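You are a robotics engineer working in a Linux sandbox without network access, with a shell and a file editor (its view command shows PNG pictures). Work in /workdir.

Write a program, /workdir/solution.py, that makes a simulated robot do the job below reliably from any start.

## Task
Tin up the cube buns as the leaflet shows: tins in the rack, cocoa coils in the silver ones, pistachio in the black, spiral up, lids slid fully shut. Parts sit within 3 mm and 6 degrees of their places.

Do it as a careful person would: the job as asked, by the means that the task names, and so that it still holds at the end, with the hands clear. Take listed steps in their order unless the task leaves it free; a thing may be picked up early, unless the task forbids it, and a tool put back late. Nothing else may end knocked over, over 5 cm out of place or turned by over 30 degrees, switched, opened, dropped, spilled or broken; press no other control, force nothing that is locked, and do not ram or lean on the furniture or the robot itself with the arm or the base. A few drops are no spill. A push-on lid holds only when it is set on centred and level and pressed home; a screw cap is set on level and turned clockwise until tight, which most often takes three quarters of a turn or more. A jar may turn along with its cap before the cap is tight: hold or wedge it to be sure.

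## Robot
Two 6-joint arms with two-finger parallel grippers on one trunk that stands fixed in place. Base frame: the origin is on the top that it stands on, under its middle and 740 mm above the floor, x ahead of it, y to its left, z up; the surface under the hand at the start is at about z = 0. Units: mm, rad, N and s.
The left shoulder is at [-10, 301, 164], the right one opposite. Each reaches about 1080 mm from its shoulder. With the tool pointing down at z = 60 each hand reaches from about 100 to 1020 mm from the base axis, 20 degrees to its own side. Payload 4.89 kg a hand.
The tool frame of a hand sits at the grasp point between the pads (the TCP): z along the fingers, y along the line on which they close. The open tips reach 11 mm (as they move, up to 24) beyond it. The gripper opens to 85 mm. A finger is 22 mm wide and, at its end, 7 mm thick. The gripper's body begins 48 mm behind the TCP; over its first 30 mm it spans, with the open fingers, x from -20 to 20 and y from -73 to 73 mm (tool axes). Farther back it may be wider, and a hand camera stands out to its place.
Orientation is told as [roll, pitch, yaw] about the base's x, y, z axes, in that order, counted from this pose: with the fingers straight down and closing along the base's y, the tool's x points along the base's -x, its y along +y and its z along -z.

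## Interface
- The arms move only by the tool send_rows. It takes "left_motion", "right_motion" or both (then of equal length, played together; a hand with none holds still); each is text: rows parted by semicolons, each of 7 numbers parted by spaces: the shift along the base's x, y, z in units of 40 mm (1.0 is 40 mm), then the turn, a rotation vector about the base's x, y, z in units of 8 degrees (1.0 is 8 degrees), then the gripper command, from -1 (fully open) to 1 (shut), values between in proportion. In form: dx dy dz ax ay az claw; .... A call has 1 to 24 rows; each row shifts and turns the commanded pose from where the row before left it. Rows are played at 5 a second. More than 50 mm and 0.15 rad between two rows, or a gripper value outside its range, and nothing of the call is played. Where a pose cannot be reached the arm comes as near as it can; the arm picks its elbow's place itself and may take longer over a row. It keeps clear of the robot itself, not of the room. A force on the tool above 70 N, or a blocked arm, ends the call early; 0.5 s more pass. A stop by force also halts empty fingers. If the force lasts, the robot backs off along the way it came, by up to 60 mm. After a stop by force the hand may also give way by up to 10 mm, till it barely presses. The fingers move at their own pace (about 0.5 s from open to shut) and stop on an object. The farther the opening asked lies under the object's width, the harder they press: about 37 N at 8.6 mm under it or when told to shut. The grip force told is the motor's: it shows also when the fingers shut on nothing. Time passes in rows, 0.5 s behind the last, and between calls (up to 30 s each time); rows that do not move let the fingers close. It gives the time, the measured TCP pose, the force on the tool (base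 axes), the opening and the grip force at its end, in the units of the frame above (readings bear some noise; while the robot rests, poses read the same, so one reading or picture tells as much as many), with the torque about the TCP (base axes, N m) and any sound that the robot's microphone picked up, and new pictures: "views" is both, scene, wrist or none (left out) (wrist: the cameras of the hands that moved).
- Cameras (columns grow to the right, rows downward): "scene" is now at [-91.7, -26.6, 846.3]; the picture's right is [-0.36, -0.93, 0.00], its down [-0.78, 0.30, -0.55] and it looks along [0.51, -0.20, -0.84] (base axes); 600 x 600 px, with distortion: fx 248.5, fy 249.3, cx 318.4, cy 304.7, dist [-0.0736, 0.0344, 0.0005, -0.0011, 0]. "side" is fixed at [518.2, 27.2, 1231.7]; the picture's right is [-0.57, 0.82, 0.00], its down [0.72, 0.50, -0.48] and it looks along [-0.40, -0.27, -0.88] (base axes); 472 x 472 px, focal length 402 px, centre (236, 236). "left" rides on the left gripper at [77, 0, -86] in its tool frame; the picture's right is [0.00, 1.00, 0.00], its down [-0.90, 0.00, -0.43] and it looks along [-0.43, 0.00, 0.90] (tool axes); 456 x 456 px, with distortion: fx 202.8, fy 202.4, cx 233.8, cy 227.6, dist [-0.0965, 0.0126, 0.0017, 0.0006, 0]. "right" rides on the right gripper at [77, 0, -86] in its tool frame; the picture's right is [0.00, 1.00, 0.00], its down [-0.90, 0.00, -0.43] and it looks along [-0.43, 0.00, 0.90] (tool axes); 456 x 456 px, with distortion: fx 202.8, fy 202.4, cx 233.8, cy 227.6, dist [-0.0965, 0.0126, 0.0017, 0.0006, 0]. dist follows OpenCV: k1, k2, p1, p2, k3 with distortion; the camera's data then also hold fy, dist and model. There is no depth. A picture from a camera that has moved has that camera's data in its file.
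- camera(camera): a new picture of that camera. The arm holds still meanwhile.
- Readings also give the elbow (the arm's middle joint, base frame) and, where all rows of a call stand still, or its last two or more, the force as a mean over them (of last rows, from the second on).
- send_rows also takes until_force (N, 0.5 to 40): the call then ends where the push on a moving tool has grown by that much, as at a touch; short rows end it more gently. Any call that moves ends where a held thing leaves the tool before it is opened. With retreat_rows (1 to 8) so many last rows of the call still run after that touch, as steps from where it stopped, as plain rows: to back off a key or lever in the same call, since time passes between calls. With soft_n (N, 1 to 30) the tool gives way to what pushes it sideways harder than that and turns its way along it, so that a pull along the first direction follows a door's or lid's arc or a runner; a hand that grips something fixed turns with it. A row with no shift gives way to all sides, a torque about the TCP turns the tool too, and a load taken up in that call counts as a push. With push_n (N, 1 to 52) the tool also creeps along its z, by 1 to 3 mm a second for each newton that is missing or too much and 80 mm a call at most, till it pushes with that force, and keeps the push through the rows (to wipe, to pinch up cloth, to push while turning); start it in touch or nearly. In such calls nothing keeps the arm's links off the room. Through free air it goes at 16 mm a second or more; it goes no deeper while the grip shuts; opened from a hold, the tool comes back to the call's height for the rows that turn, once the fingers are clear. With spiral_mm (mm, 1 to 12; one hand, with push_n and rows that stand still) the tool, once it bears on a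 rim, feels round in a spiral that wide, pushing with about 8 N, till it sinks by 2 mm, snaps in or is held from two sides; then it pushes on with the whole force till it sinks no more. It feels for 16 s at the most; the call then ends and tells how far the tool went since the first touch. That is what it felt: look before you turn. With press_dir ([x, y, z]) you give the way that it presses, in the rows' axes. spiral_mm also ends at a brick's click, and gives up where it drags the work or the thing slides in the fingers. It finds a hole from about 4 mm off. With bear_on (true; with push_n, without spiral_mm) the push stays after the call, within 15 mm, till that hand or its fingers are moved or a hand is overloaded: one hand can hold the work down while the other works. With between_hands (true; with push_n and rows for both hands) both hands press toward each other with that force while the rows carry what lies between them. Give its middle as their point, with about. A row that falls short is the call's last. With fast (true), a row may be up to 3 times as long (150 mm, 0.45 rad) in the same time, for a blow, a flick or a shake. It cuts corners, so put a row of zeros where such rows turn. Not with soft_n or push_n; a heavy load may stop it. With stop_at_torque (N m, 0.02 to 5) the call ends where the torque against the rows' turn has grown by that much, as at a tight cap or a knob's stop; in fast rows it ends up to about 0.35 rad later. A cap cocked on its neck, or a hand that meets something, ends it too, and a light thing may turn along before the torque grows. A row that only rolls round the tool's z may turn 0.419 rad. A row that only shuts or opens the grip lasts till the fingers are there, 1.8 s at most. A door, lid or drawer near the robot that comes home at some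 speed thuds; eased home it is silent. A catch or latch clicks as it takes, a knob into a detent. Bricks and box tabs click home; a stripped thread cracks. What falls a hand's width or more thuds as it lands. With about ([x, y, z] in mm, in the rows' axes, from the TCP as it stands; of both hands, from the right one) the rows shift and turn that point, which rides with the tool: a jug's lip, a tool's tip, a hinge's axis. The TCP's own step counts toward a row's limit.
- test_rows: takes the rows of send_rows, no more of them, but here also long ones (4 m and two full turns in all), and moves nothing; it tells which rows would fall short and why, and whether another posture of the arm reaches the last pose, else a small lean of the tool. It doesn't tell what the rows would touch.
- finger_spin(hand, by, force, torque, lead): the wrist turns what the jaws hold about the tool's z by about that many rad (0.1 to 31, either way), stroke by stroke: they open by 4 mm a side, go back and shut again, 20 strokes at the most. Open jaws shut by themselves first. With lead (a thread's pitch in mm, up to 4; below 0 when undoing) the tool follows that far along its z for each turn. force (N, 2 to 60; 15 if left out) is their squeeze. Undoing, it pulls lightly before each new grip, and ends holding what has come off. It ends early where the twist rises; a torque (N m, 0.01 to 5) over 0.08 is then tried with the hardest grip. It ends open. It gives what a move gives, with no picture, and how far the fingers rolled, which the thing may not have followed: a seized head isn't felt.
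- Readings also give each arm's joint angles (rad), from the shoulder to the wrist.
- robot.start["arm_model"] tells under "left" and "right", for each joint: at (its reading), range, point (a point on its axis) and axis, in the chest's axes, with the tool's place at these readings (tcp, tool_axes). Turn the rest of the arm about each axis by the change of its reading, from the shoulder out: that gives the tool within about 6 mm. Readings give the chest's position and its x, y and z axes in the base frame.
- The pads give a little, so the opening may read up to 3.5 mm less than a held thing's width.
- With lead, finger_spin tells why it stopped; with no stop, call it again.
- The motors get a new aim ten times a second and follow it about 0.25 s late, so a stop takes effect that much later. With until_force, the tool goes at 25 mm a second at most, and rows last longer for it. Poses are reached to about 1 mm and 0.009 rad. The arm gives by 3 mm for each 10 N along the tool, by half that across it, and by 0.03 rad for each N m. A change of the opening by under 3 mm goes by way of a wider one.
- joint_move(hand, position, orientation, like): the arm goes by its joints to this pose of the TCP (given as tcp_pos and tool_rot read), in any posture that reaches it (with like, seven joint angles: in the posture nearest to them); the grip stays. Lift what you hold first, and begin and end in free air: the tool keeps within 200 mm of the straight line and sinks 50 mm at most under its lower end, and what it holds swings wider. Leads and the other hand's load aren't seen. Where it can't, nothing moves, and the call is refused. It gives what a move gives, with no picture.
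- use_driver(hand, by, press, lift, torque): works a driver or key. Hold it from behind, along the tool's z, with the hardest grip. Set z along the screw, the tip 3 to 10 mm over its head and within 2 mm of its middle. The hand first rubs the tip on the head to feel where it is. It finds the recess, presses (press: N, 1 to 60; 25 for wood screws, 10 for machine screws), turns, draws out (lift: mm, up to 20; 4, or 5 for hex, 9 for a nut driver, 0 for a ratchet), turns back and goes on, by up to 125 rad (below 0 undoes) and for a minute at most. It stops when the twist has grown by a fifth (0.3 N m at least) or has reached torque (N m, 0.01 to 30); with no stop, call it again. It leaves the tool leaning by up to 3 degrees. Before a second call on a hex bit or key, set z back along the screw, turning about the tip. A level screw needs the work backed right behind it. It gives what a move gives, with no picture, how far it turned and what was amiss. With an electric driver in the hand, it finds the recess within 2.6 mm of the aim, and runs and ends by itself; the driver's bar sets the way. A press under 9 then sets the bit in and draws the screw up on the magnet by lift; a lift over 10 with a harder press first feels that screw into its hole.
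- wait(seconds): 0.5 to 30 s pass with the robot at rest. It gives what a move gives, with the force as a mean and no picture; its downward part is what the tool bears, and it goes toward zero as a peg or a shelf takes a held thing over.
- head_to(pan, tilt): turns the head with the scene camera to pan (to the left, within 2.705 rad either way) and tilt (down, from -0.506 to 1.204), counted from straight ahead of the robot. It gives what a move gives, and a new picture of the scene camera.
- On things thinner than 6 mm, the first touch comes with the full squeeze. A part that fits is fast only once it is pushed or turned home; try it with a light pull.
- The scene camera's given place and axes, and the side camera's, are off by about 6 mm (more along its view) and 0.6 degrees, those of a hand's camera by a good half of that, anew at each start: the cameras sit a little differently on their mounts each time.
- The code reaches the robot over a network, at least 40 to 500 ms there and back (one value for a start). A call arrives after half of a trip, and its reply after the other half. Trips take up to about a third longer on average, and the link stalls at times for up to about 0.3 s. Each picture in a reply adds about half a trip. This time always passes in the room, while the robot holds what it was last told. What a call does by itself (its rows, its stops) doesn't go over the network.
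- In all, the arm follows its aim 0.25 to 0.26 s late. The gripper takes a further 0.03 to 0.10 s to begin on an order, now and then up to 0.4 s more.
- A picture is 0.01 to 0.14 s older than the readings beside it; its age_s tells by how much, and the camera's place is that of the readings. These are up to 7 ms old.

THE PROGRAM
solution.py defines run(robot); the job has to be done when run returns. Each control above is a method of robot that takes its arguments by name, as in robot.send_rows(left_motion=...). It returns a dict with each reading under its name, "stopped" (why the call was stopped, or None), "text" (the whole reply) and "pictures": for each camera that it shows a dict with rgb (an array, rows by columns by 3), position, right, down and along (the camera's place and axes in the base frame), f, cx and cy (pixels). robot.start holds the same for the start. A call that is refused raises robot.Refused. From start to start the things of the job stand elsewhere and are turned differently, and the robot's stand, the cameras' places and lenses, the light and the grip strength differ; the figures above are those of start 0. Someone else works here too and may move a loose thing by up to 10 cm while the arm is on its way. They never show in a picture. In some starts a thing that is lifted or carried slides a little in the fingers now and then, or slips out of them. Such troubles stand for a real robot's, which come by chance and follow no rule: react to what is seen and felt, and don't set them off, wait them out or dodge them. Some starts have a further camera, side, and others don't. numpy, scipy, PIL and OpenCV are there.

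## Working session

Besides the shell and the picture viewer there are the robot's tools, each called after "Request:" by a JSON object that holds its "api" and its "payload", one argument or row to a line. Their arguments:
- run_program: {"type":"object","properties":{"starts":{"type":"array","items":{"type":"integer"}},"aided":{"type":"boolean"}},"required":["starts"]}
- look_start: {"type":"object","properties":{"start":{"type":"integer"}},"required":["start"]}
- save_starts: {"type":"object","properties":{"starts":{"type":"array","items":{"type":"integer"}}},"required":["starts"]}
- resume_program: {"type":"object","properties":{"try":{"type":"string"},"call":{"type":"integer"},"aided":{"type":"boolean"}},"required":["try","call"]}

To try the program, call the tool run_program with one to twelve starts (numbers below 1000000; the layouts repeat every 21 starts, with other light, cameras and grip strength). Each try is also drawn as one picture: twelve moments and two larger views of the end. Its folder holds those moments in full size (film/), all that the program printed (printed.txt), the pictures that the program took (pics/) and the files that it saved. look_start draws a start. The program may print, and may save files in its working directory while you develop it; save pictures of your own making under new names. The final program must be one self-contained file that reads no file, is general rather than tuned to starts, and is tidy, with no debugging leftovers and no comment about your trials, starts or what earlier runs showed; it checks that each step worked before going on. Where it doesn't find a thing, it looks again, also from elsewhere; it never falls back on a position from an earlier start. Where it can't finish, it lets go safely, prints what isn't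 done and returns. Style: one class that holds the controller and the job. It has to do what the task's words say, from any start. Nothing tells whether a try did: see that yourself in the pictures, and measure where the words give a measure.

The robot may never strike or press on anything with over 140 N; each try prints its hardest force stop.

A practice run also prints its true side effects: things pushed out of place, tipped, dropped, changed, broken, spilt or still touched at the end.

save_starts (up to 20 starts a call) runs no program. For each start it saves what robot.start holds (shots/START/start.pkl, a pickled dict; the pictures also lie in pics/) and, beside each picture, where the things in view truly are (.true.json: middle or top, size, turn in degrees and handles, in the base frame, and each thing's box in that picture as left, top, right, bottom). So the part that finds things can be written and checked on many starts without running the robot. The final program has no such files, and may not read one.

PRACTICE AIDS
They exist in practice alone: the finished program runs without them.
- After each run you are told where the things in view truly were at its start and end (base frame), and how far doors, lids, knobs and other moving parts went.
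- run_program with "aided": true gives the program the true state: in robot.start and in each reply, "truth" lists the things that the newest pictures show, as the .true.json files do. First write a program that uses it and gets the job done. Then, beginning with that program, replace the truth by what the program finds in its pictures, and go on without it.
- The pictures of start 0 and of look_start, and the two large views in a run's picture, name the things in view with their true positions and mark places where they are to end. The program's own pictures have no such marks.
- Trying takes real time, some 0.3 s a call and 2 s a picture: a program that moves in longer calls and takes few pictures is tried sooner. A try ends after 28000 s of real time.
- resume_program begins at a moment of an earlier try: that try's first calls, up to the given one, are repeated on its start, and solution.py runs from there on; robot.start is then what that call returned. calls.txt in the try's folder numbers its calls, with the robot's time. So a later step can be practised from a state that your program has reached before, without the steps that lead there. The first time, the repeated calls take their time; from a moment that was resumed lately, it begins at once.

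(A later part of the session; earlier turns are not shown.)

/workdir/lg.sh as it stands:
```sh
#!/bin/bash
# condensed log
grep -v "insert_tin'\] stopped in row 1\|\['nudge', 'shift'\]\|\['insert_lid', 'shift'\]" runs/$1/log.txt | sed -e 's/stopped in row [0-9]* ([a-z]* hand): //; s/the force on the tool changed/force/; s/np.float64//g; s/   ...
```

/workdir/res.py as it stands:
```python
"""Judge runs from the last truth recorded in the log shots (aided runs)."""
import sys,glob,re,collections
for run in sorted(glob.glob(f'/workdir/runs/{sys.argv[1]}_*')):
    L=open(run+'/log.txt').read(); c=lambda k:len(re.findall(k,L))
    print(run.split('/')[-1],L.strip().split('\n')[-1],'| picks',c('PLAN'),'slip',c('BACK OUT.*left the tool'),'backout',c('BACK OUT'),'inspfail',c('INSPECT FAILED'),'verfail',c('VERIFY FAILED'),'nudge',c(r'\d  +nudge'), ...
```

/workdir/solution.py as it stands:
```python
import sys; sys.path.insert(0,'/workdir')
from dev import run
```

Request:
{"api": "run_program", "payload": {
  "starts": [183,184,185,186,187,188,189,190,191,197],
  "aided": true
}}

```text
start 183: the program ran to its end; ended at 514 s after 478 calls; force stops 0; side effects: none; picture: runs/039_start183/film.png
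truly, at the start (base frame, mm): tin rack middle [252.0, 50.0, 15.0], turned -90.0 degrees; cube tin middle [60.0, 270.0, 28.0], turned 169.0 degrees; cocoa dough coil middle [349.0, -79.0, 22.0], turned -9.0 degrees; sliding lid middle [226.0, -195.0, 13.0], turned -12.0 degrees; cube tin middle [205.0, 361.0, 28.0], turned 50.0 degrees; pistachio dough coil middle [445.0, 0.0, 18.0], turned -152.0 degrees; sliding lid middle [224.0, -312.0, 13.0], turned 6.0 degrees; cube tin middle [358.0, 407.0, 28.0], turned -3.0 degrees; cocoa dough coil middle [414.0, 201.0, 19.0], turned 162.0 degrees; sliding lid middle [369.0, -293.0, 13.0], turned 116.0 degrees; cube tin middle [426.0, 294.0, 28.0], turned -37.0 degrees; pistachio dough coil middle [329.0, 279.0, 14.0], turned -146.0 degrees; sliding lid middle [421.0, -170.0, 13.0], turned -24.0 degrees; pastry board middle [393.0, 43.0, 4.0], turned -97.0 degrees; leaflet middle [609.0, 40.0, 133.0], turned -95.0 degrees
truly, at the end (base frame, mm): tin rack middle [252.0, 50.0, 15.0], turned -90.0 degrees; cube tin middle [262.0, 7.0, 31.0], turned -90.0 degrees; cocoa dough coil middle [264.0, 6.0, 21.0], turned 76.0 degrees; sliding lid middle [263.0, 8.0, 67.0], turned -90.0 degrees; cube tin middle [262.0, -82.0, 31.0], turned 90.0 degrees; pistachio dough coil middle [263.0, 94.0, 21.0], turned -63.0 degrees; sliding lid middle [263.0, 95.0, 67.0], turned -90.0 degrees; cube tin middle [262.0, 183.0, 31.0], turned 90.0 degrees; cocoa dough coil middle [263.0, 183.0, 21.0], turned 159.0 degrees; sliding lid middle [264.0, 184.0, 67.0], turned -90.0 degrees; cube tin middle [262.0, 94.0, 31.0], turned -90.0 degrees; pistachio dough coil middle [263.0, -84.0, 21.0], turned -145.0 degrees; sliding lid middle [263.0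, -83.0, 67.0], turned -90.0 degrees; pastry board middle [393.0, 43.0, 4.0], turned -97.0 degrees; leaflet middle [609.0, 40.0, 133.0], turned -95.0 degrees
All four buns are tinned up.

start 184: the program ran to its end; ended at 625 s after 615 calls; force stops 0; side effects: none; picture: runs/039_start184/film.png
truly, at the start (base frame, mm): tin rack middle [266.0, 43.0, 15.0], turned -88.0 degrees; cube tin middle [224.0, 304.0, 28.0], turned 147.0 degrees; cocoa dough coil middle [475.0, -36.0, 14.0], turned 21.0 degrees; sliding lid middle [212.0, -286.0, 13.0], turned 29.0 degrees; cube tin middle [452.0, 278.0, 28.0], turned 140.0 degrees; pistachio dough coil middle [440.0, -225.0, 14.0], turned -10.0 degrees; sliding lid middle [306.0, -412.0, 13.0], turned -101.0 degrees; cube tin middle [230.0, 420.0, 28.0], turned -166.0 degrees; cocoa dough coil middle [131.0, -18.0, 14.0], turned 158.0 degrees; sliding lid middle [529.0, -203.0, 13.0], turned 107.0 degrees; cube tin middle [361.0, 304.0, 28.0], turned -93.0 degrees; pistachio dough coil middle [131.0, 116.0, 14.0], turned -78.0 degrees; sliding lid middle [353.0, -244.0, 13.0], turned -105.0 degrees; leaflet middle [631.0, 92.0, 133.0], turned -90.0 degrees; pastry board middle [376.0, 50.0, 4.0], turned -90.0 degrees; brownie pack middle [146.0, -685.0, 9.0], turned -4.0 degrees
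truly, at the end (base frame, mm): tin rack middle [266.0, 43.0, 15.0], turned -88.0 degrees; cube tin middle [272.0, 176.0, 31.0], turned -89.0 degrees; cocoa dough coil middle [273.0, 174.0, 21.0], turned 50.0 degrees; sliding lid middle [280.0, -89.0, 67.0], turned -88.0 degrees; cube tin middle [275.0, 87.0, 31.0], turned 92.0 degrees; pistachio dough coil middle [275.0, 87.0, 21.0], turned 49.0 degrees; sliding lid middle [278.0, -1.0, 67.0], turned -88.0 degrees; cube tin middle [277.0, -1.0, 31.0], turned 91.0 degrees; cocoa dough coil middle [276.0, -3.0, 21.0], turned 75.0 degrees; sliding lid middle [276.0, 87.0, 67.0], turned -88.0 degrees; cube tin middle [279.0, -89.0, 31.0], turned -88.0 degrees; pistachio dough coil middle [279.0, -89.0, 21.0], turned -60.0 degrees; sliding lid middle [273.0, 176.0, 67.0], turned -89.0 degrees; pastry board middle [376.0, 50.0, 4.0], turned -90.0 degrees; leaflet middle [631.0, 92.0, 133.0], turned -90.0 degrees
Trouble with a tin: the part has slipped
Trouble with a tin: the held thing left the tool
All four buns are tinned up.

start 185: the program ran to its end; ended at 599 s after 559 calls; force stops 0; side effects: none; picture: runs/039_start185/film.png
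truly, at the start (base frame, mm): tin rack middle [268.0, 22.0, 15.0], turned -90.0 degrees; cube tin middle [121.0, 286.0, 28.0], turned -129.0 degrees; cocoa dough coil middle [138.0, 139.0, 14.0], turned 106.0 degrees; sliding lid middle [82.0, -281.0, 13.0], turned 170.0 degrees; cube tin middle [309.0, 431.0, 28.0], turned -91.0 degrees; pistachio dough coil middle [424.0, -92.0, 22.0], turned -80.0 degrees; sliding lid middle [498.0, -367.0, 13.0], turned -107.0 degrees; cube tin middle [264.0, 336.0, 28.0], turned -44.0 degrees; cocoa dough coil middle [455.0, 187.0, 22.0], turned -127.0 degrees; sliding lid middle [389.0, -340.0, 13.0], turned -66.0 degrees; cube tin middle [514.0, 295.0, 28.0], turned -153.0 degrees; pistachio dough coil middle [468.0, 102.0, 18.0], turned -50.0 degrees; sliding lid middle [239.0, -237.0, 13.0], turned -19.0 degrees; leaflet middle [616.0, -43.0, 133.0], turned -90.0 degrees; pastry board middle [406.0, 46.0, 4.0], turned -96.0 degrees; brownie pack middle [146.0, -685.0, 9.0], turned -4.0 degrees
truly, at the end (base frame, mm): tin rack middle [269.0, 22.0, 15.0], turned -90.0 degrees; cube tin middle [278.0, -22.0, 31.0], turned -90.0 degrees; cocoa dough coil middle [279.0, -23.0, 21.0], turned 106.0 degrees; sliding lid middle [278.0, -110.0, 67.0], turned -91.0 degrees; cube tin middle [278.0, -110.0, 31.0], turned -90.0 degrees; pistachio dough coil middle [279.0, 65.0, 21.0], turned -43.0 degrees; sliding lid middle [280.0, 65.0, 67.0], turned -90.0 degrees; cube tin middle [279.0, 154.0, 31.0], turned -90.0 degrees; cocoa dough coil middle [278.0, 154.0, 21.0], turned -134.0 degrees; sliding lid middle [280.0, 154.0, 67.0], turned -90.0 degrees; cube tin middle [279.0, 66.0, 31.0], turned -90.0 degrees; pistachio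 dough coil middle [278.0, -110.0, 21.0], turned 10.0 degrees; sliding lid middle [280.0, -21.0, 67.0], turned -90.0 degrees; pastry board middle [406.0, 46.0, 4.0], turned -96.0 degrees; leaflet middle [616.0, -43.0, 133.0], turned -90.0 degrees
Trouble with a lid: the lid does not slide on
All four buns are tinned up.

start 186: the program ran to its end; ended at 711 s after 470 calls; force stops 0; side effects: none; picture: runs/039_start186/film.png
truly, at the start (base frame, mm): tin rack middle [244.0, 130.0, 15.0], turned -91.0 degrees; cube tin middle [69.0, 115.0, 28.0], turned -96.0 degrees; cocoa dough coil middle [425.0, 225.0, 19.0], turned 152.0 degrees; sliding lid middle [185.0, -129.0, 13.0], turned 25.0 degrees; cube tin middle [309.0, 404.0, 28.0], turned 170.0 degrees; pistachio dough coil middle [444.0, -259.0, 14.0], turned 75.0 degrees; sliding lid middle [123.0, -258.0, 13.0], turned -110.0 degrees; cube tin middle [205.0, 452.0, 28.0], turned -51.0 degrees; cocoa dough coil middle [344.0, 156.0, 22.0], turned -18.0 degrees; sliding lid middle [238.0, -261.0, 13.0], turned -105.0 degrees; cube tin middle [501.0, 318.0, 28.0], turned 93.0 degrees; pistachio dough coil middle [420.0, 336.0, 14.0], turned 90.0 degrees; sliding lid middle [436.0, -92.0, 13.0], turned 23.0 degrees; leaflet middle [601.0, 55.0, 133.0], turned -89.0 degrees; pastry board middle [378.0, 119.0, 4.0], turned -88.0 degrees
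truly, at the end (base frame, mm): tin rack middle [245.0, 130.0, 15.0], turned -91.0 degrees; cube tin middle [253.0, 86.0, 31.0], turned -91.0 degrees; cocoa dough coil middle [254.0, 86.0, 21.0], turned 156.0 degrees; sliding lid middle [254.0, 87.0, 67.0], turned -91.0 degrees; cube tin middle [255.0, 173.0, 31.0], turned -91.0 degrees; sliding lid middle [259.0, 262.0, 67.0], turned -91.0 degrees; cube tin middle [258.0, 263.0, 31.0], turned -91.0 degrees; cocoa dough coil middle [259.0, 262.0, 21.0], turned 44.0 degrees; sliding lid middle [256.0, 173.0, 67.0], turned -91.0 degrees; cube tin middle [251.0, -2.0, 31.0], turned 89.0 degrees; pistachio dough coil middle [252.0, -3.0, 21.0], turned 93.0 degrees; sliding lid middle [252.0, -3.0, 67.0], turned -91.0 degrees; docker handle middle [264.0, 626.0, 12.0], turned -87.0 degrees; pastry board middle [378.0, 119.0, 4.0], turned -88.0 degrees; drying board middle [406.0, 615.0, 10.0], turned -90.0 degrees; docker frame middle [406.0, 622.0, 24.0], turned 180.0 degrees
All four buns are tinned up.

start 187: the program ran to its end; ended at 745 s after 616 calls; force stops 0; side effects: none; picture: runs/039_start187/film.png
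truly, at the start (base frame, mm): tin rack middle [252.0, -50.0, 15.0], turned -90.0 degrees; cube tin middle [447.0, 145.0, 28.0], turned 42.0 degrees; cocoa dough coil middle [99.0, 11.0, 14.0], turned -138.0 degrees; sliding lid middle [121.0, -102.0, 13.0], turned 65.0 degrees; cube tin middle [273.0, 237.0, 28.0], turned 74.0 degrees; pistachio dough coil middle [469.0, -240.0, 19.0], turned -63.0 degrees; sliding lid middle [308.0, -303.0, 13.0], turned -76.0 degrees; cube tin middle [291.0, 329.0, 28.0], turned -79.0 degrees; cocoa dough coil middle [155.0, 107.0, 14.0], turned -175.0 degrees; sliding lid middle [453.0, -388.0, 13.0], turned -156.0 degrees; cube tin middle [39.0, 135.0, 28.0], turned -54.0 degrees; pistachio dough coil middle [439.0, 271.0, 14.0], turned 115.0 degrees; sliding lid middle [190.0, -317.0, 13.0], turned -19.0 degrees; leaflet middle [624.0, -95.0, 133.0], turned -92.0 degrees; pastry board middle [411.0, -89.0, 4.0], turned -81.0 degrees; brownie pack middle [146.0, -785.0, 9.0], turned -4.0 degrees
truly, at the end (base frame, mm): tin rack middle [253.0, -50.0, 15.0], turned -90.0 degrees; cube tin middle [262.0, 82.0, 31.0], turned 90.0 degrees; cocoa dough coil middle [263.0, -96.0, 21.0], turned 136.0 degrees; sliding lid middle [264.0, -95.0, 67.0], turned -90.0 degrees; cube tin middle [262.0, -6.0, 31.0], turned 90.0 degrees; pistachio dough coil middle [264.0, -6.0, 21.0], turned 4.0 degrees; sliding lid middle [263.0, -5.0, 67.0], turned -90.0 degrees; cube tin middle [263.0, -95.0, 31.0], turned -90.0 degrees; sliding lid middle [263.0, 82.0, 67.0], turned -90.0 degrees; cube tin middle [263.0, -181.0, 31.0], turned -90.0 degrees; sliding lid middle [264.0, -180.0, 67.0], turned -90.0 degrees; pastry board middle [411.0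, -89.0, 4.0], turned -81.0 degrees; leaflet middle [624.0, -95.0, 133.0], turned -92.0 degrees
Trouble with a lid: the lid does not slide on
Trouble with a lid: stopped in row 2 (right hand): the force on the tool changed by as much as was asked; the commanded pose now lies on the row's line, as far along as the tool got
All four buns are tinned up.

start 188: the program ran to its end; ended at 557 s after 505 calls; force stops 0; side effects: none; picture: runs/039_start188/film.png
truly, at the start (base frame, mm): tin rack middle [252.0, -150.0, 15.0], turned -90.0 degrees; cube tin middle [327.0, 95.0, 28.0], turned -5.0 degrees; cocoa dough coil middle [407.0, -100.0, 22.0], turned -121.0 degrees; sliding lid middle [328.0, -455.0, 13.0], turned 4.0 degrees; cube tin middle [320.0, 205.0, 28.0], turned -131.0 degrees; pistachio dough coil middle [441.0, -213.0, 22.0], turned -11.0 degrees; sliding lid middle [320.0, -566.0, 13.0], turned -72.0 degrees; cube tin middle [531.0, 111.0, 28.0], turned 27.0 degrees; cocoa dough coil middle [432.0, 43.0, 14.0], turned 132.0 degrees; sliding lid middle [103.0, -202.0, 13.0], turned -160.0 degrees; cube tin middle [81.0, 164.0, 28.0], turned 81.0 degrees; pistachio dough coil middle [97.0, -78.0, 14.0], turned -4.0 degrees; sliding lid middle [182.0, -613.0, 13.0], turned 112.0 degrees; leaflet middle [609.0, -197.0, 133.0], turned -85.0 degrees; pastry board middle [420.0, -167.0, 4.0], turned -90.0 degrees
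truly, at the end (base frame, mm): tin rack middle [252.0, -150.0, 15.0], turned -90.0 degrees; cube tin middle [262.0, -194.0, 31.0], turned 90.0 degrees; cocoa dough coil middle [263.0, -18.0, 21.0], turned -80.0 degrees; sliding lid middle [263.0, -282.0, 67.0], turned -91.0 degrees; cube tin middle [262.0, -106.0, 31.0], turned -90.0 degrees; pistachio dough coil middle [262.0, -105.0, 21.0], turned 47.0 degrees; sliding lid middle [263.0, -194.0, 67.0], turned -90.0 degrees; cube tin middle [262.0, -17.0, 31.0], turned 90.0 degrees; cocoa dough coil middle [263.0, -195.0, 21.0], turned 164.0 degrees; sliding lid middle [263.0, -106.0, 67.0], turned -90.0 degrees; cube tin middle [262.0, -282.0, 31.0], turned 90.0 degrees; pistachio dough coil middle [263.0, -282.0, 21.0], turned -64.0 degrees; sliding lid middle [263.0, -17.0, 67.0], turned -90.0 degrees; pastry board middle [420.0, -167.0, 4.0], turned -90.0 degrees; leaflet middle [609.0, -197.0, 133.0], turned -85.0 degrees
All four buns are tinned up.

start 189: the program ran to its end; ended at 750 s after 491 calls; force stops 0; side effects: none; picture: runs/039_start189/film.png
truly, at the start (base frame, mm): tin rack middle [260.0, -34.0, 15.0], turned -89.0 degrees; cube tin middle [255.0, 247.0, 28.0], turned 37.0 degrees; cocoa dough coil middle [292.0, -258.0, 14.0], turned -11.0 degrees; sliding lid middle [115.0, -301.0, 13.0], turned -171.0 degrees; cube tin middle [139.0, 164.0, 28.0], turned 101.0 degrees; pistachio dough coil middle [440.0, -49.0, 14.0], turned -109.0 degrees; sliding lid middle [198.0, -641.0, 13.0], turned -59.0 degrees; cube tin middle [489.0, 193.0, 28.0], turned -101.0 degrees; cocoa dough coil middle [360.0, 122.0, 14.0], turned -55.0 degrees; sliding lid middle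 [342.0, -553.0, 13.0], turned -138.0 degrees; cube tin middle [94.0, -135.0, 28.0], turned 167.0 degrees; pistachio dough coil middle [467.0, 75.0, 14.0], turned -133.0 degrees; sliding lid middle [248.0, -395.0, 13.0], turned 153.0 degrees; leaflet middle [626.0, -123.0, 133.0], turned -88.0 degrees; pastry board middle [376.0, -150.0, 4.0], turned -90.0 degrees
truly, at the end (base frame, mm): tin rack middle [261.0, -34.0, 15.0], turned -89.0 degrees; cube tin middle [268.0, 98.0, 31.0], turned 91.0 degrees; cocoa dough coil middle [271.0, -78.0, 21.0], turned -41.0 degrees; sliding lid middle [274.0, -167.0, 67.0], turned -89.0 degrees; cube tin middle [270.0, 10.0, 31.0], turned 91.0 degrees; pistachio dough coil middle [270.0, 9.0, 21.0], turned -84.0 degrees; sliding lid middle [272.0, -77.0, 67.0], turned -89.0 degrees; cube tin middle [271.0, -77.0, 31.0], turned -89.0 degrees; cocoa dough coil middle [267.0, 98.0, 21.0], turned -21.0 degrees; sliding lid middle [269.0, 98.0, 67.0], turned -89.0 degrees; cube tin middle [273.0, -167.0, 31.0], turned -89.0 degrees; pistachio dough coil middle [274.0, -167.0, 21.0], turned -108.0 degrees; sliding lid middle [271.0, 10.0, 67.0], turned -89.0 degrees; pastry board middle [376.0, -150.0, 4.0], turned -90.0 degrees; leaflet middle [626.0, -123.0, 133.0], turned -88.0 degrees
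Trouble with a tin: the held thing left the tool
All four buns are tinned up.

start 190: the program ran to its end; ended at 645 s after 521 calls; force stops 0; side effects: none; picture: runs/039_start190/film.png
truly, at the start (base frame, mm): tin rack middle [252.0, 50.0, 15.0], turned -90.0 degrees; cube tin middle [131.0, 154.0, 28.0], turned 92.0 degrees; cocoa dough coil middle [375.0, -58.0, 22.0], turned 90.0 degrees; sliding lid middle [128.0, -60.0, 13.0], turned 123.0 degrees; cube tin middle [286.0, 429.0, 28.0], turned 168.0 degrees; pistachio dough coil middle [461.0, -14.0, 14.0], turned 81.0 degrees; sliding lid middle [272.0, -328.0, 13.0], turned -64.0 degrees; cube tin middle [394.0, 263.0, 28.0], turned 161.0 degrees; cocoa dough coil middle [431.0, 119.0, 18.0], turned -77.0 degrees; sliding lid middle [141.0, -235.0, 13.0], turned 45.0 degrees; cube tin middle [425.0, 360.0, 28.0], turned -31.0 degrees; pistachio dough coil middle [394.0, 10.0, 22.0], turned 7.0 degrees; sliding lid middle [473.0, -284.0, 13.0], turned -113.0 degrees; leaflet middle [614.0, 49.0, 133.0], turned -93.0 degrees; pastry board middle [375.0, -23.0, 4.0], turned -90.0 degrees; brownie pack middle [146.0, -685.0, 9.0], turned -4.0 degrees
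truly, at the end (base frame, mm): tin rack middle [252.0, 50.0, 15.0], turned -90.0 degrees; cube tin middle [262.0, 7.0, 31.0], turned 90.0 degrees; cocoa dough coil middle [261.0, 6.0, 21.0], turned 115.0 degrees; sliding lid middle [263.0, -81.0, 67.0], turned -90.0 degrees; cube tin middle [262.0, 94.0, 31.0], turned 90.0 degrees; pistachio dough coil middle [261.0, 94.0, 21.0], turned 139.0 degrees; sliding lid middle [263.0, 94.0, 67.0], turned -90.0 degrees; cube tin middle [262.0, 182.0, 31.0], turned -90.0 degrees; cocoa dough coil middle [262.0, 182.0, 21.0], turned -39.0 degrees; sliding lid middle [263.0, 8.0, 67.0], turned -90.0 degrees; cube tin middle [262.0, -81.0, 31.0], turned 90.0 degrees; pistachio dough coil middle [262.0, -81.0, 21.0], turned 2.0 degrees; sliding lid middle [263.0, 182.0, 67.0], turned -90.0 degrees; pastry board middle [375.0, -23.0, 4.0], turned -90.0 degrees; leaflet middle [614.0, 49.0, 133.0], turned -93.0 degrees
Trouble with a tin: the fingers did not close on the part
Trouble with a lid: the held thing left the tool
All four buns are tinned up.

start 191: the program ran to its end; ended at 699 s after 565 calls; force stops 0; side effects: none; picture: runs/039_start191/film.png
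truly, at the start (base frame, mm): tin rack middle [254.0, -161.0, 15.0], turned -91.0 degrees; cube tin middle [267.0, 114.0, 28.0], turned -98.0 degrees; cocoa dough coil middle [90.0, -52.0, 14.0], turned 50.0 degrees; sliding lid middle [87.0, -286.0, 13.0], turned 118.0 degrees; cube tin middle [133.0, 235.0, 28.0], turned 120.0 degrees; pistachio dough coil middle [442.0, -123.0, 19.0], turned -54.0 degrees; sliding lid middle [270.0, -556.0, 13.0], turned -84.0 degrees; cube tin middle [502.0, 159.0, 28.0], turned -161.0 degrees; cocoa dough coil middle [414.0, -32.0, 22.0], turned 46.0 degrees; sliding lid middle [383.0, -497.0, 13.0], turned -147.0 degrees; cube tin middle [383.0, 71.0, 28.0], turned -138.0 degrees; pistachio dough coil middle [50.0, 109.0, 14.0], turned 126.0 degrees; sliding lid middle [185.0, -435.0, 13.0], turned -112.0 degrees; leaflet middle [599.0, -174.0, 133.0], turned -95.0 degrees; pastry board middle [393.0, -146.0, 4.0], turned -84.0 degrees
truly, at the end (base frame, mm): tin rack middle [255.0, -161.0, 15.0], turned -91.0 degrees; cube tin middle [264.0, -205.0, 31.0], turned -91.0 degrees; cocoa dough coil middle [264.0, -205.0, 21.0], turned 147.0 degrees; sliding lid middle [265.0, -204.0, 67.0], turned -91.0 degrees; cube tin middle [262.0, -294.0, 31.0], turned -91.0 degrees; pistachio dough coil middle [266.0, -117.0, 21.0], turned -12.0 degrees; sliding lid middle [267.0, -118.0, 67.0], turned -91.0 degrees; cube tin middle [267.0, -29.0, 31.0], turned -91.0 degrees; cocoa dough coil middle [267.0, -31.0, 21.0], turned 72.0 degrees; sliding lid middle [268.0, -30.0, 67.0], turned -91.0 degrees; cube tin middle [266.0, -118.0, 31.0], turned -91.0 degrees; pistachio dough coil middle [263.0, -293.0, 21.0], turned 160.0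 degrees; sliding lid middle [263.0, -293.0, 67.0], turned -91.0 degrees; pastry board middle [393.0, -145.0, 4.0], turned -84.0 degrees; leaflet middle [599.0, -174.0, 133.0], turned -95.0 degrees
Trouble with a lid: the part has slipped
All four buns are tinned up.

start 197: the program ran to its end; ended at 717 s after 557 calls; force stops 0; side effects: none; picture: runs/039_start197/film.png
truly, at the start (base frame, mm): tin rack middle [231.0, -373.0, 15.0], turned -85.0 degrees; cube tin middle [91.0, -229.0, 28.0], turned 9.0 degrees; cocoa dough coil middle [344.0, -104.0, 14.0], turned -132.0 degrees; sliding lid middle [145.0, -643.0, 13.0], turned 128.0 degrees; cube tin middle [120.0, 47.0, 28.0], turned -46.0 degrees; pistachio dough coil middle [420.0, -554.0, 14.0], turned 107.0 degrees; sliding lid middle [468.0, -660.0, 13.0], turned -103.0 degrees; cube tin middle [463.0, 10.0, 28.0], turned -119.0 degrees; cocoa dough coil middle [357.0, -284.0, 22.0], turned -47.0 degrees; sliding lid middle [350.0, -718.0, 13.0], turned 150.0 degrees; cube tin middle [200.0, -90.0, 28.0], turned 59.0 degrees; pistachio dough coil middle [426.0, -433.0, 19.0], turned 72.0 degrees; sliding lid middle [332.0, -610.0, 13.0], turned -176.0 degrees; leaflet middle [580.0, -280.0, 133.0], turned -89.0 degrees; drying board middle [406.0, 165.0, 10.0], turned -90.0 degrees; docker frame middle [406.0, 172.0, 24.0], turned -180.0 degrees
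truly, at the end (base frame, mm): tin rack middle [232.0, -373.0, 15.0], turned -86.0 degrees; cube tin middle [245.0, -416.0, 31.0], turned -86.0 degrees; cocoa dough coil middle [233.0, -241.0, 21.0], turned -100.0 degrees; sliding lid middle [240.0, -327.0, 67.0], turned -86.0 degrees; cube tin middle [239.0, -328.0, 31.0], turned 94.0 degrees; pistachio dough coil middle [240.0, -328.0, 21.0], turned -97.0 degrees; sliding lid middle [246.0, -415.0, 67.0], turned -86.0 degrees; cube tin middle [232.0, -240.0, 31.0], turned -86.0 degrees; cocoa dough coil middle [246.0, -414.0, 21.0], turned -44.0 degrees; sliding lid middle [233.0, -241.0, 67.0], turned -86.0 degrees; cube tin middle [252.0, -503.0, 31.0], turned -86.0 degrees; pistachio dough coil middle [252.0, -502.0, 21.0], turned -42.0 degrees; sliding lid middle [253.0, -503.0, 67.0], turned -86.0 degrees; pastry board middle [384.0, -333.0, 4.0], turned -94.0 degrees; leaflet middle [580.0, -280.0, 133.0], turned -89.0 degrees
All four buns are tinned up.
```

```bash
cd /workdir; python res.py 039; grep -c "slide_lid" runs/039_*/log.txt
```

```text
039_start183 514 #90 END cpu 17 | picks 12 slip 0 backout 0 inspfail 0 verfail 0 nudge 1 askew 0 jam 0 pour 0 noplan 0 err 0 | All four buns are tinned up.
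039_start184 625 #118 END cpu 30 | picks 17 slip 1 backout 2 inspfail 0 verfail 0 nudge 2 askew 0 jam 0 pour 0 noplan 0 err 0 | All four buns are tinned up.
039_start185 598 #102 END cpu 19 | picks 13 slip 0 backout 1 inspfail 0 verfail 0 nudge 3 askew 0 jam 0 pour 0 noplan 0 err 0 | All four buns are tinned up.
039_start186 711 #90 END cpu 22 | picks 12 slip 0 backout 0 inspfail 0 verfail 0 nudge 1 askew 0 jam 0 pour 0 noplan 0 err 0 | All four buns are tinned up.
039_start187 745 #110 END cpu 21 | picks 14 slip 0 backout 2 inspfail 0 verfail 0 nudge 4 askew 0 jam 0 pour 0 noplan 0 err 0 | All four buns are tinned up.
039_start188 557 #94 END cpu 17 | picks 12 slip 0 backout 0 inspfail 0 verfail 0 nudge 3 askew 0 jam 0 pour 0 noplan 0 err 0 | All four buns are tinned up.
039_start189 750 #97 END cpu 20 | picks 13 slip 1 backout 1 inspfail 0 verfail 0 nudge 1 askew 0 jam 0 pour 0 noplan 0 err 0 | All four buns are tinned up.
039_start190 645 #104 END cpu 25 | picks 14 slip 1 backout 2 inspfail 0 verfail 0 nudge 2 askew 0 jam 0 pour 0 noplan 0 err 0 | All four buns are tinned up.
039_start191 699 #101 END cpu 21 | picks 13 slip 0 backout 1 inspfail 0 verfail 0 nudge 3 askew 0 jam 0 pour 0 noplan 0 err 0 | All four buns are tinned up.
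039_start197 717 #89 END cpu 21 | picks 12 slip 0 backout 0 inspfail 0 verfail 0 nudge 1 askew 0 jam 0 pour 0 noplan 0 err 0 | All four buns are tinned up.
runs/039_start183/log.txt:1
runs/039_start184/log.txt:0
runs/039_start185/log.txt:1
runs/039_start186/log.txt:0
runs/039_start187/log.txt:2
runs/039_start188/log.txt:1
runs/039_start189/log.txt:1
runs/039_start190/log.txt:1
runs/039_start191/log.txt:1
runs/039_start197/log.txt:1
```

```bash
cd /workdir; for s in 185 187; do echo == $s; ./lg.sh 039_start$s 170 | sed 's/force by as much as[^[]*//' | grep -B9 "BACK OUT" | grep -v "^--"; done; grep -h "slide_lid" runs/039_*/log.txt | sed 's/stopped in \(row [0-9]*\)[^[]*/\1 /; s/  */ /g'
```

```text
== 185
406 #79 PLAN lid (498.7,-367.1,0.0 y-107 t0) -> 1 right lean 0/0 w 3 cost 3 
411 #81 inspect 0.91 0.83 (498.7,-366.6,0.0 y-107 t0) [0. 0.5 0. ] ERR[ 0.7 0.4 -0.3] tilt0
426 #82 hold q0.82 [ 1.1 0.5 -2.9] [ 0.1 0. -0. ] w 2.9 rack q0.80 [0. 0.] ERR[-0.1 -0.5 2.4] tilt0 tin ERR[ 0.5 -0.6 0. ] tilt0
431 #82 stop ['lay_lid', 'shift'] force [200.5 67.1 86.2] F [-0.3 -0.6 1.6] w 2.9 []
450 #84 verify lid True q0.95 [ 0.3 0.2 51. ] [ 0. 0. -0.] rack q0.88 [0.2 0.4] ERR[-0.1 0.6 -0.3] tilt0
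450 #84 PLAN lid (239.6,-237.8,0.0 y-19 t0) -> 3 right lean 15/15 w 3 cost 32 
457 #86 inspect 0.99 0.96 (240.0,-237.6,0.0 y-19 t0) [0.4 0.2 0. ] ERR[ 1. -0.6 -0.3] tilt0
470 #87 hold q0.82 [-2.7 -0.1 7.5] [-0. 0.1 0. ] w 2.8 rack q0.88 [0. 0.] ERR[ 0.5 -0.9 0.4] tilt2 tin ERR[ 0.5 -0.2 0. ] tilt0
476 #88 hold q0.82 [-3. 0.9 6.9] [-0. 0.1 0. ] w 3.0 rack q0.88 [-0. 0.] ERR[ 0.3 -1.2 0.2] tilt2 tin ERR[ 0.5 -0.2 0. ] tilt0
484 #88 BACK OUT holding True the lid does not slide on
== 187
576 #91 verify lid True q0.91 [-0.2 0.9 51. ] [0. 0. 0.2] rack q0.80 [-0.2 -0.5] ERR[-0.3 0.3 -0.3] tilt0
576 #91 PLAN lid (189.9,-318.2,0.0 y-19 t0) -> 3 right lean 30/30 w 70 cost 98 
581 #93 inspect 1.10 1.08 (190.3,-317.6,0.0 y-19 t0) [0.4 0.7 0. ] ERR[ 0.3 -0.6 -0.3] tilt0
595 #94 hold q0.89 [0.6 0.2 0.1] [-0. 0.1 0. ] w 69.7 rack q0.66 [1.2 1. ] ERR[ 0.7 -0. 1.2] tilt0 tin ERR[ 0.5 -0. 0. ] tilt0
599 #94 stop ['lay_lid', 'shift'] force [ 218.5 -181.2 75.3] F [-0.2 -0.6 0.1] w 69.7 []
610 #94 stop ['insert_lid', 'slide_lid'] force [ 226. -179.9 74.7] F [-0.6 0.5 2. ] w 69.7 []
613 #95 hold q0.70 [ 0.7 0.1 -0.4] [-0.1 0.1 -0. ] w 69.7 rack q0.70 [0. 0.] ERR[1.2 0.4 1.8] tilt3 tin ERR[ 0.5 -0. 0. ] tilt0
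616 #95 stop ['lay_lid', 'shift'] force [ 217.8 -181.4 74. ] F [ 0. -0.5 0.5] w 69.7 []
623 #95 stop ['insert_lid', 'slide_lid'] force [ 231.6 -181.2 75. ] F [-0.1 0.2 0.5] w 69.7 []
626 #95 BACK OUT holding True the lid does not slide on
637 #95 stop ['back_out', 'put_down'] force [ 192.2 -310.9 23.1] F [ 0.3 0.3 -0.7] w 69.7 []
641 #95 SEEK lid [ 198.2 -304. 73. ]
652 #99 discover lid ['(190.4,-316.4,0.0 y-19 t0) sNone q0.93 l0.7 ERR[-0.6 -0.4 -0.3] tilt0'] 
652 #99 truth [([191.0, -316.0, 13.0], 0)]
652 #99 PLAN lid (190.4,-316.4,0.0 y-19 t0) -> 3 right lean 45/45 w 70 cost 115 
658 #101 inspect 1.10 1.10 (190.7,-315.5,0.0 y-19 t0) [0.4 1. 0. ] ERR[-0.3 0.5 -0.3] tilt0
664 #101 stop ['grasp', 'settle'] force [ 195. -311.1 25.6] F [0.7 0. 1. ] w 80.4 []
664 #101 BACK OUT holding False 
504 #88 stop ['insert_lid', 'slide_lid'] row 6 [218.8 87. 90.1] F [-1.2 -0.2 2. ] w 3.1 []
543 #95 stop ['insert_lid', 'slide_lid'] row 6 [248.8 -28.6 89.5] F [-1.8 0.1 4.5] w 2.8 []
610 #94 stop ['insert_lid', 'slide_lid'] row 4 [ 226. -179.9 74.7] F [-0.6 0.5 2. ] w 69.7 []
623 #95 stop ['insert_lid', 'slide_lid'] row 5 [ 231.6 -181.2 75. ] F [-0.1 0.2 0.5] w 69.7 []
499 #87 stop ['insert_lid', 'slide_lid'] row 5 [ 216.9 -195. 93.3] F [ 0.2 -0.2 0.1] w 2.6 []
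600 #85 stop ['insert_lid', 'slide_lid'] row 6 [242.8 -81.7 89.8] F [-0.9 0.4 0.9] w 2.7 []
571 #97 stop ['insert_lid', 'slide_lid'] row 6 [224.3 1.1 89.6] F [ 0.1 -1.7 4. ] w 3.1 []
634 #94 stop ['insert_lid', 'slide_lid'] row 6 [ 235.6 -208.4 90.2] F [-1.1 0.2 0.3] w 2.9 []
626 #81 stop ['insert_lid', 'slide_lid'] row 5 [ 210.2 -329.9 76.1] F [ 0.1 1.2 -0.1] w 69.5 []
```

```bash
cd /workdir; cp buns.py old/buns_v10.py; cp buns.py solution.py; grep -n "truth\|open(\|import\|pickle" solution.py; grep -n "#" solution.py | grep -v -- "-----" | cut -c1-150; grep -c "PLAN lid.*w 70" runs/039_*/log.txt | tr '\n' ' '
```

```text
6:from contextlib import suppress
7:from itertools import product
8:from types import SimpleNamespace as Record
10:import cv2
11:import numpy as np
12:from scipy.ndimage import maximum_filter, maximum_filter1d, uniform_filter1d
13:from scipy.spatial.transform import Rotation
95:# The robot
109:# The things. Sort 0 is silver or cocoa, sort 1 is black or pistachio; the slots take them in turn.
147:# The ways in which a thing can lie, the usual one first, each with the turns about the vertical to try.
156:# A lid, or a tin that has tumbled, looks much the same after these turns.
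162:# The ways in which a part can lean on something else.
166:# The ways to pinch a part that has tumbled: a frame on whose y the fingers close, how far past it they go, the width and a cost.
175:# Fitting: the spread allowed along and about three axes, and the score of a believable fit.
runs/039_start183/log.txt:0 runs/039_start184/log.txt:0 runs/039_start185/log.txt:1 runs/039_start186/log.txt:0 runs/039_start187/log.txt:2 runs/039_start188/log.txt:1 runs/039_start189/log.txt:0 runs/039_start190/log.txt:0 runs/039_start191/log.txt:2 runs/039_start197/log.txt:3 
```

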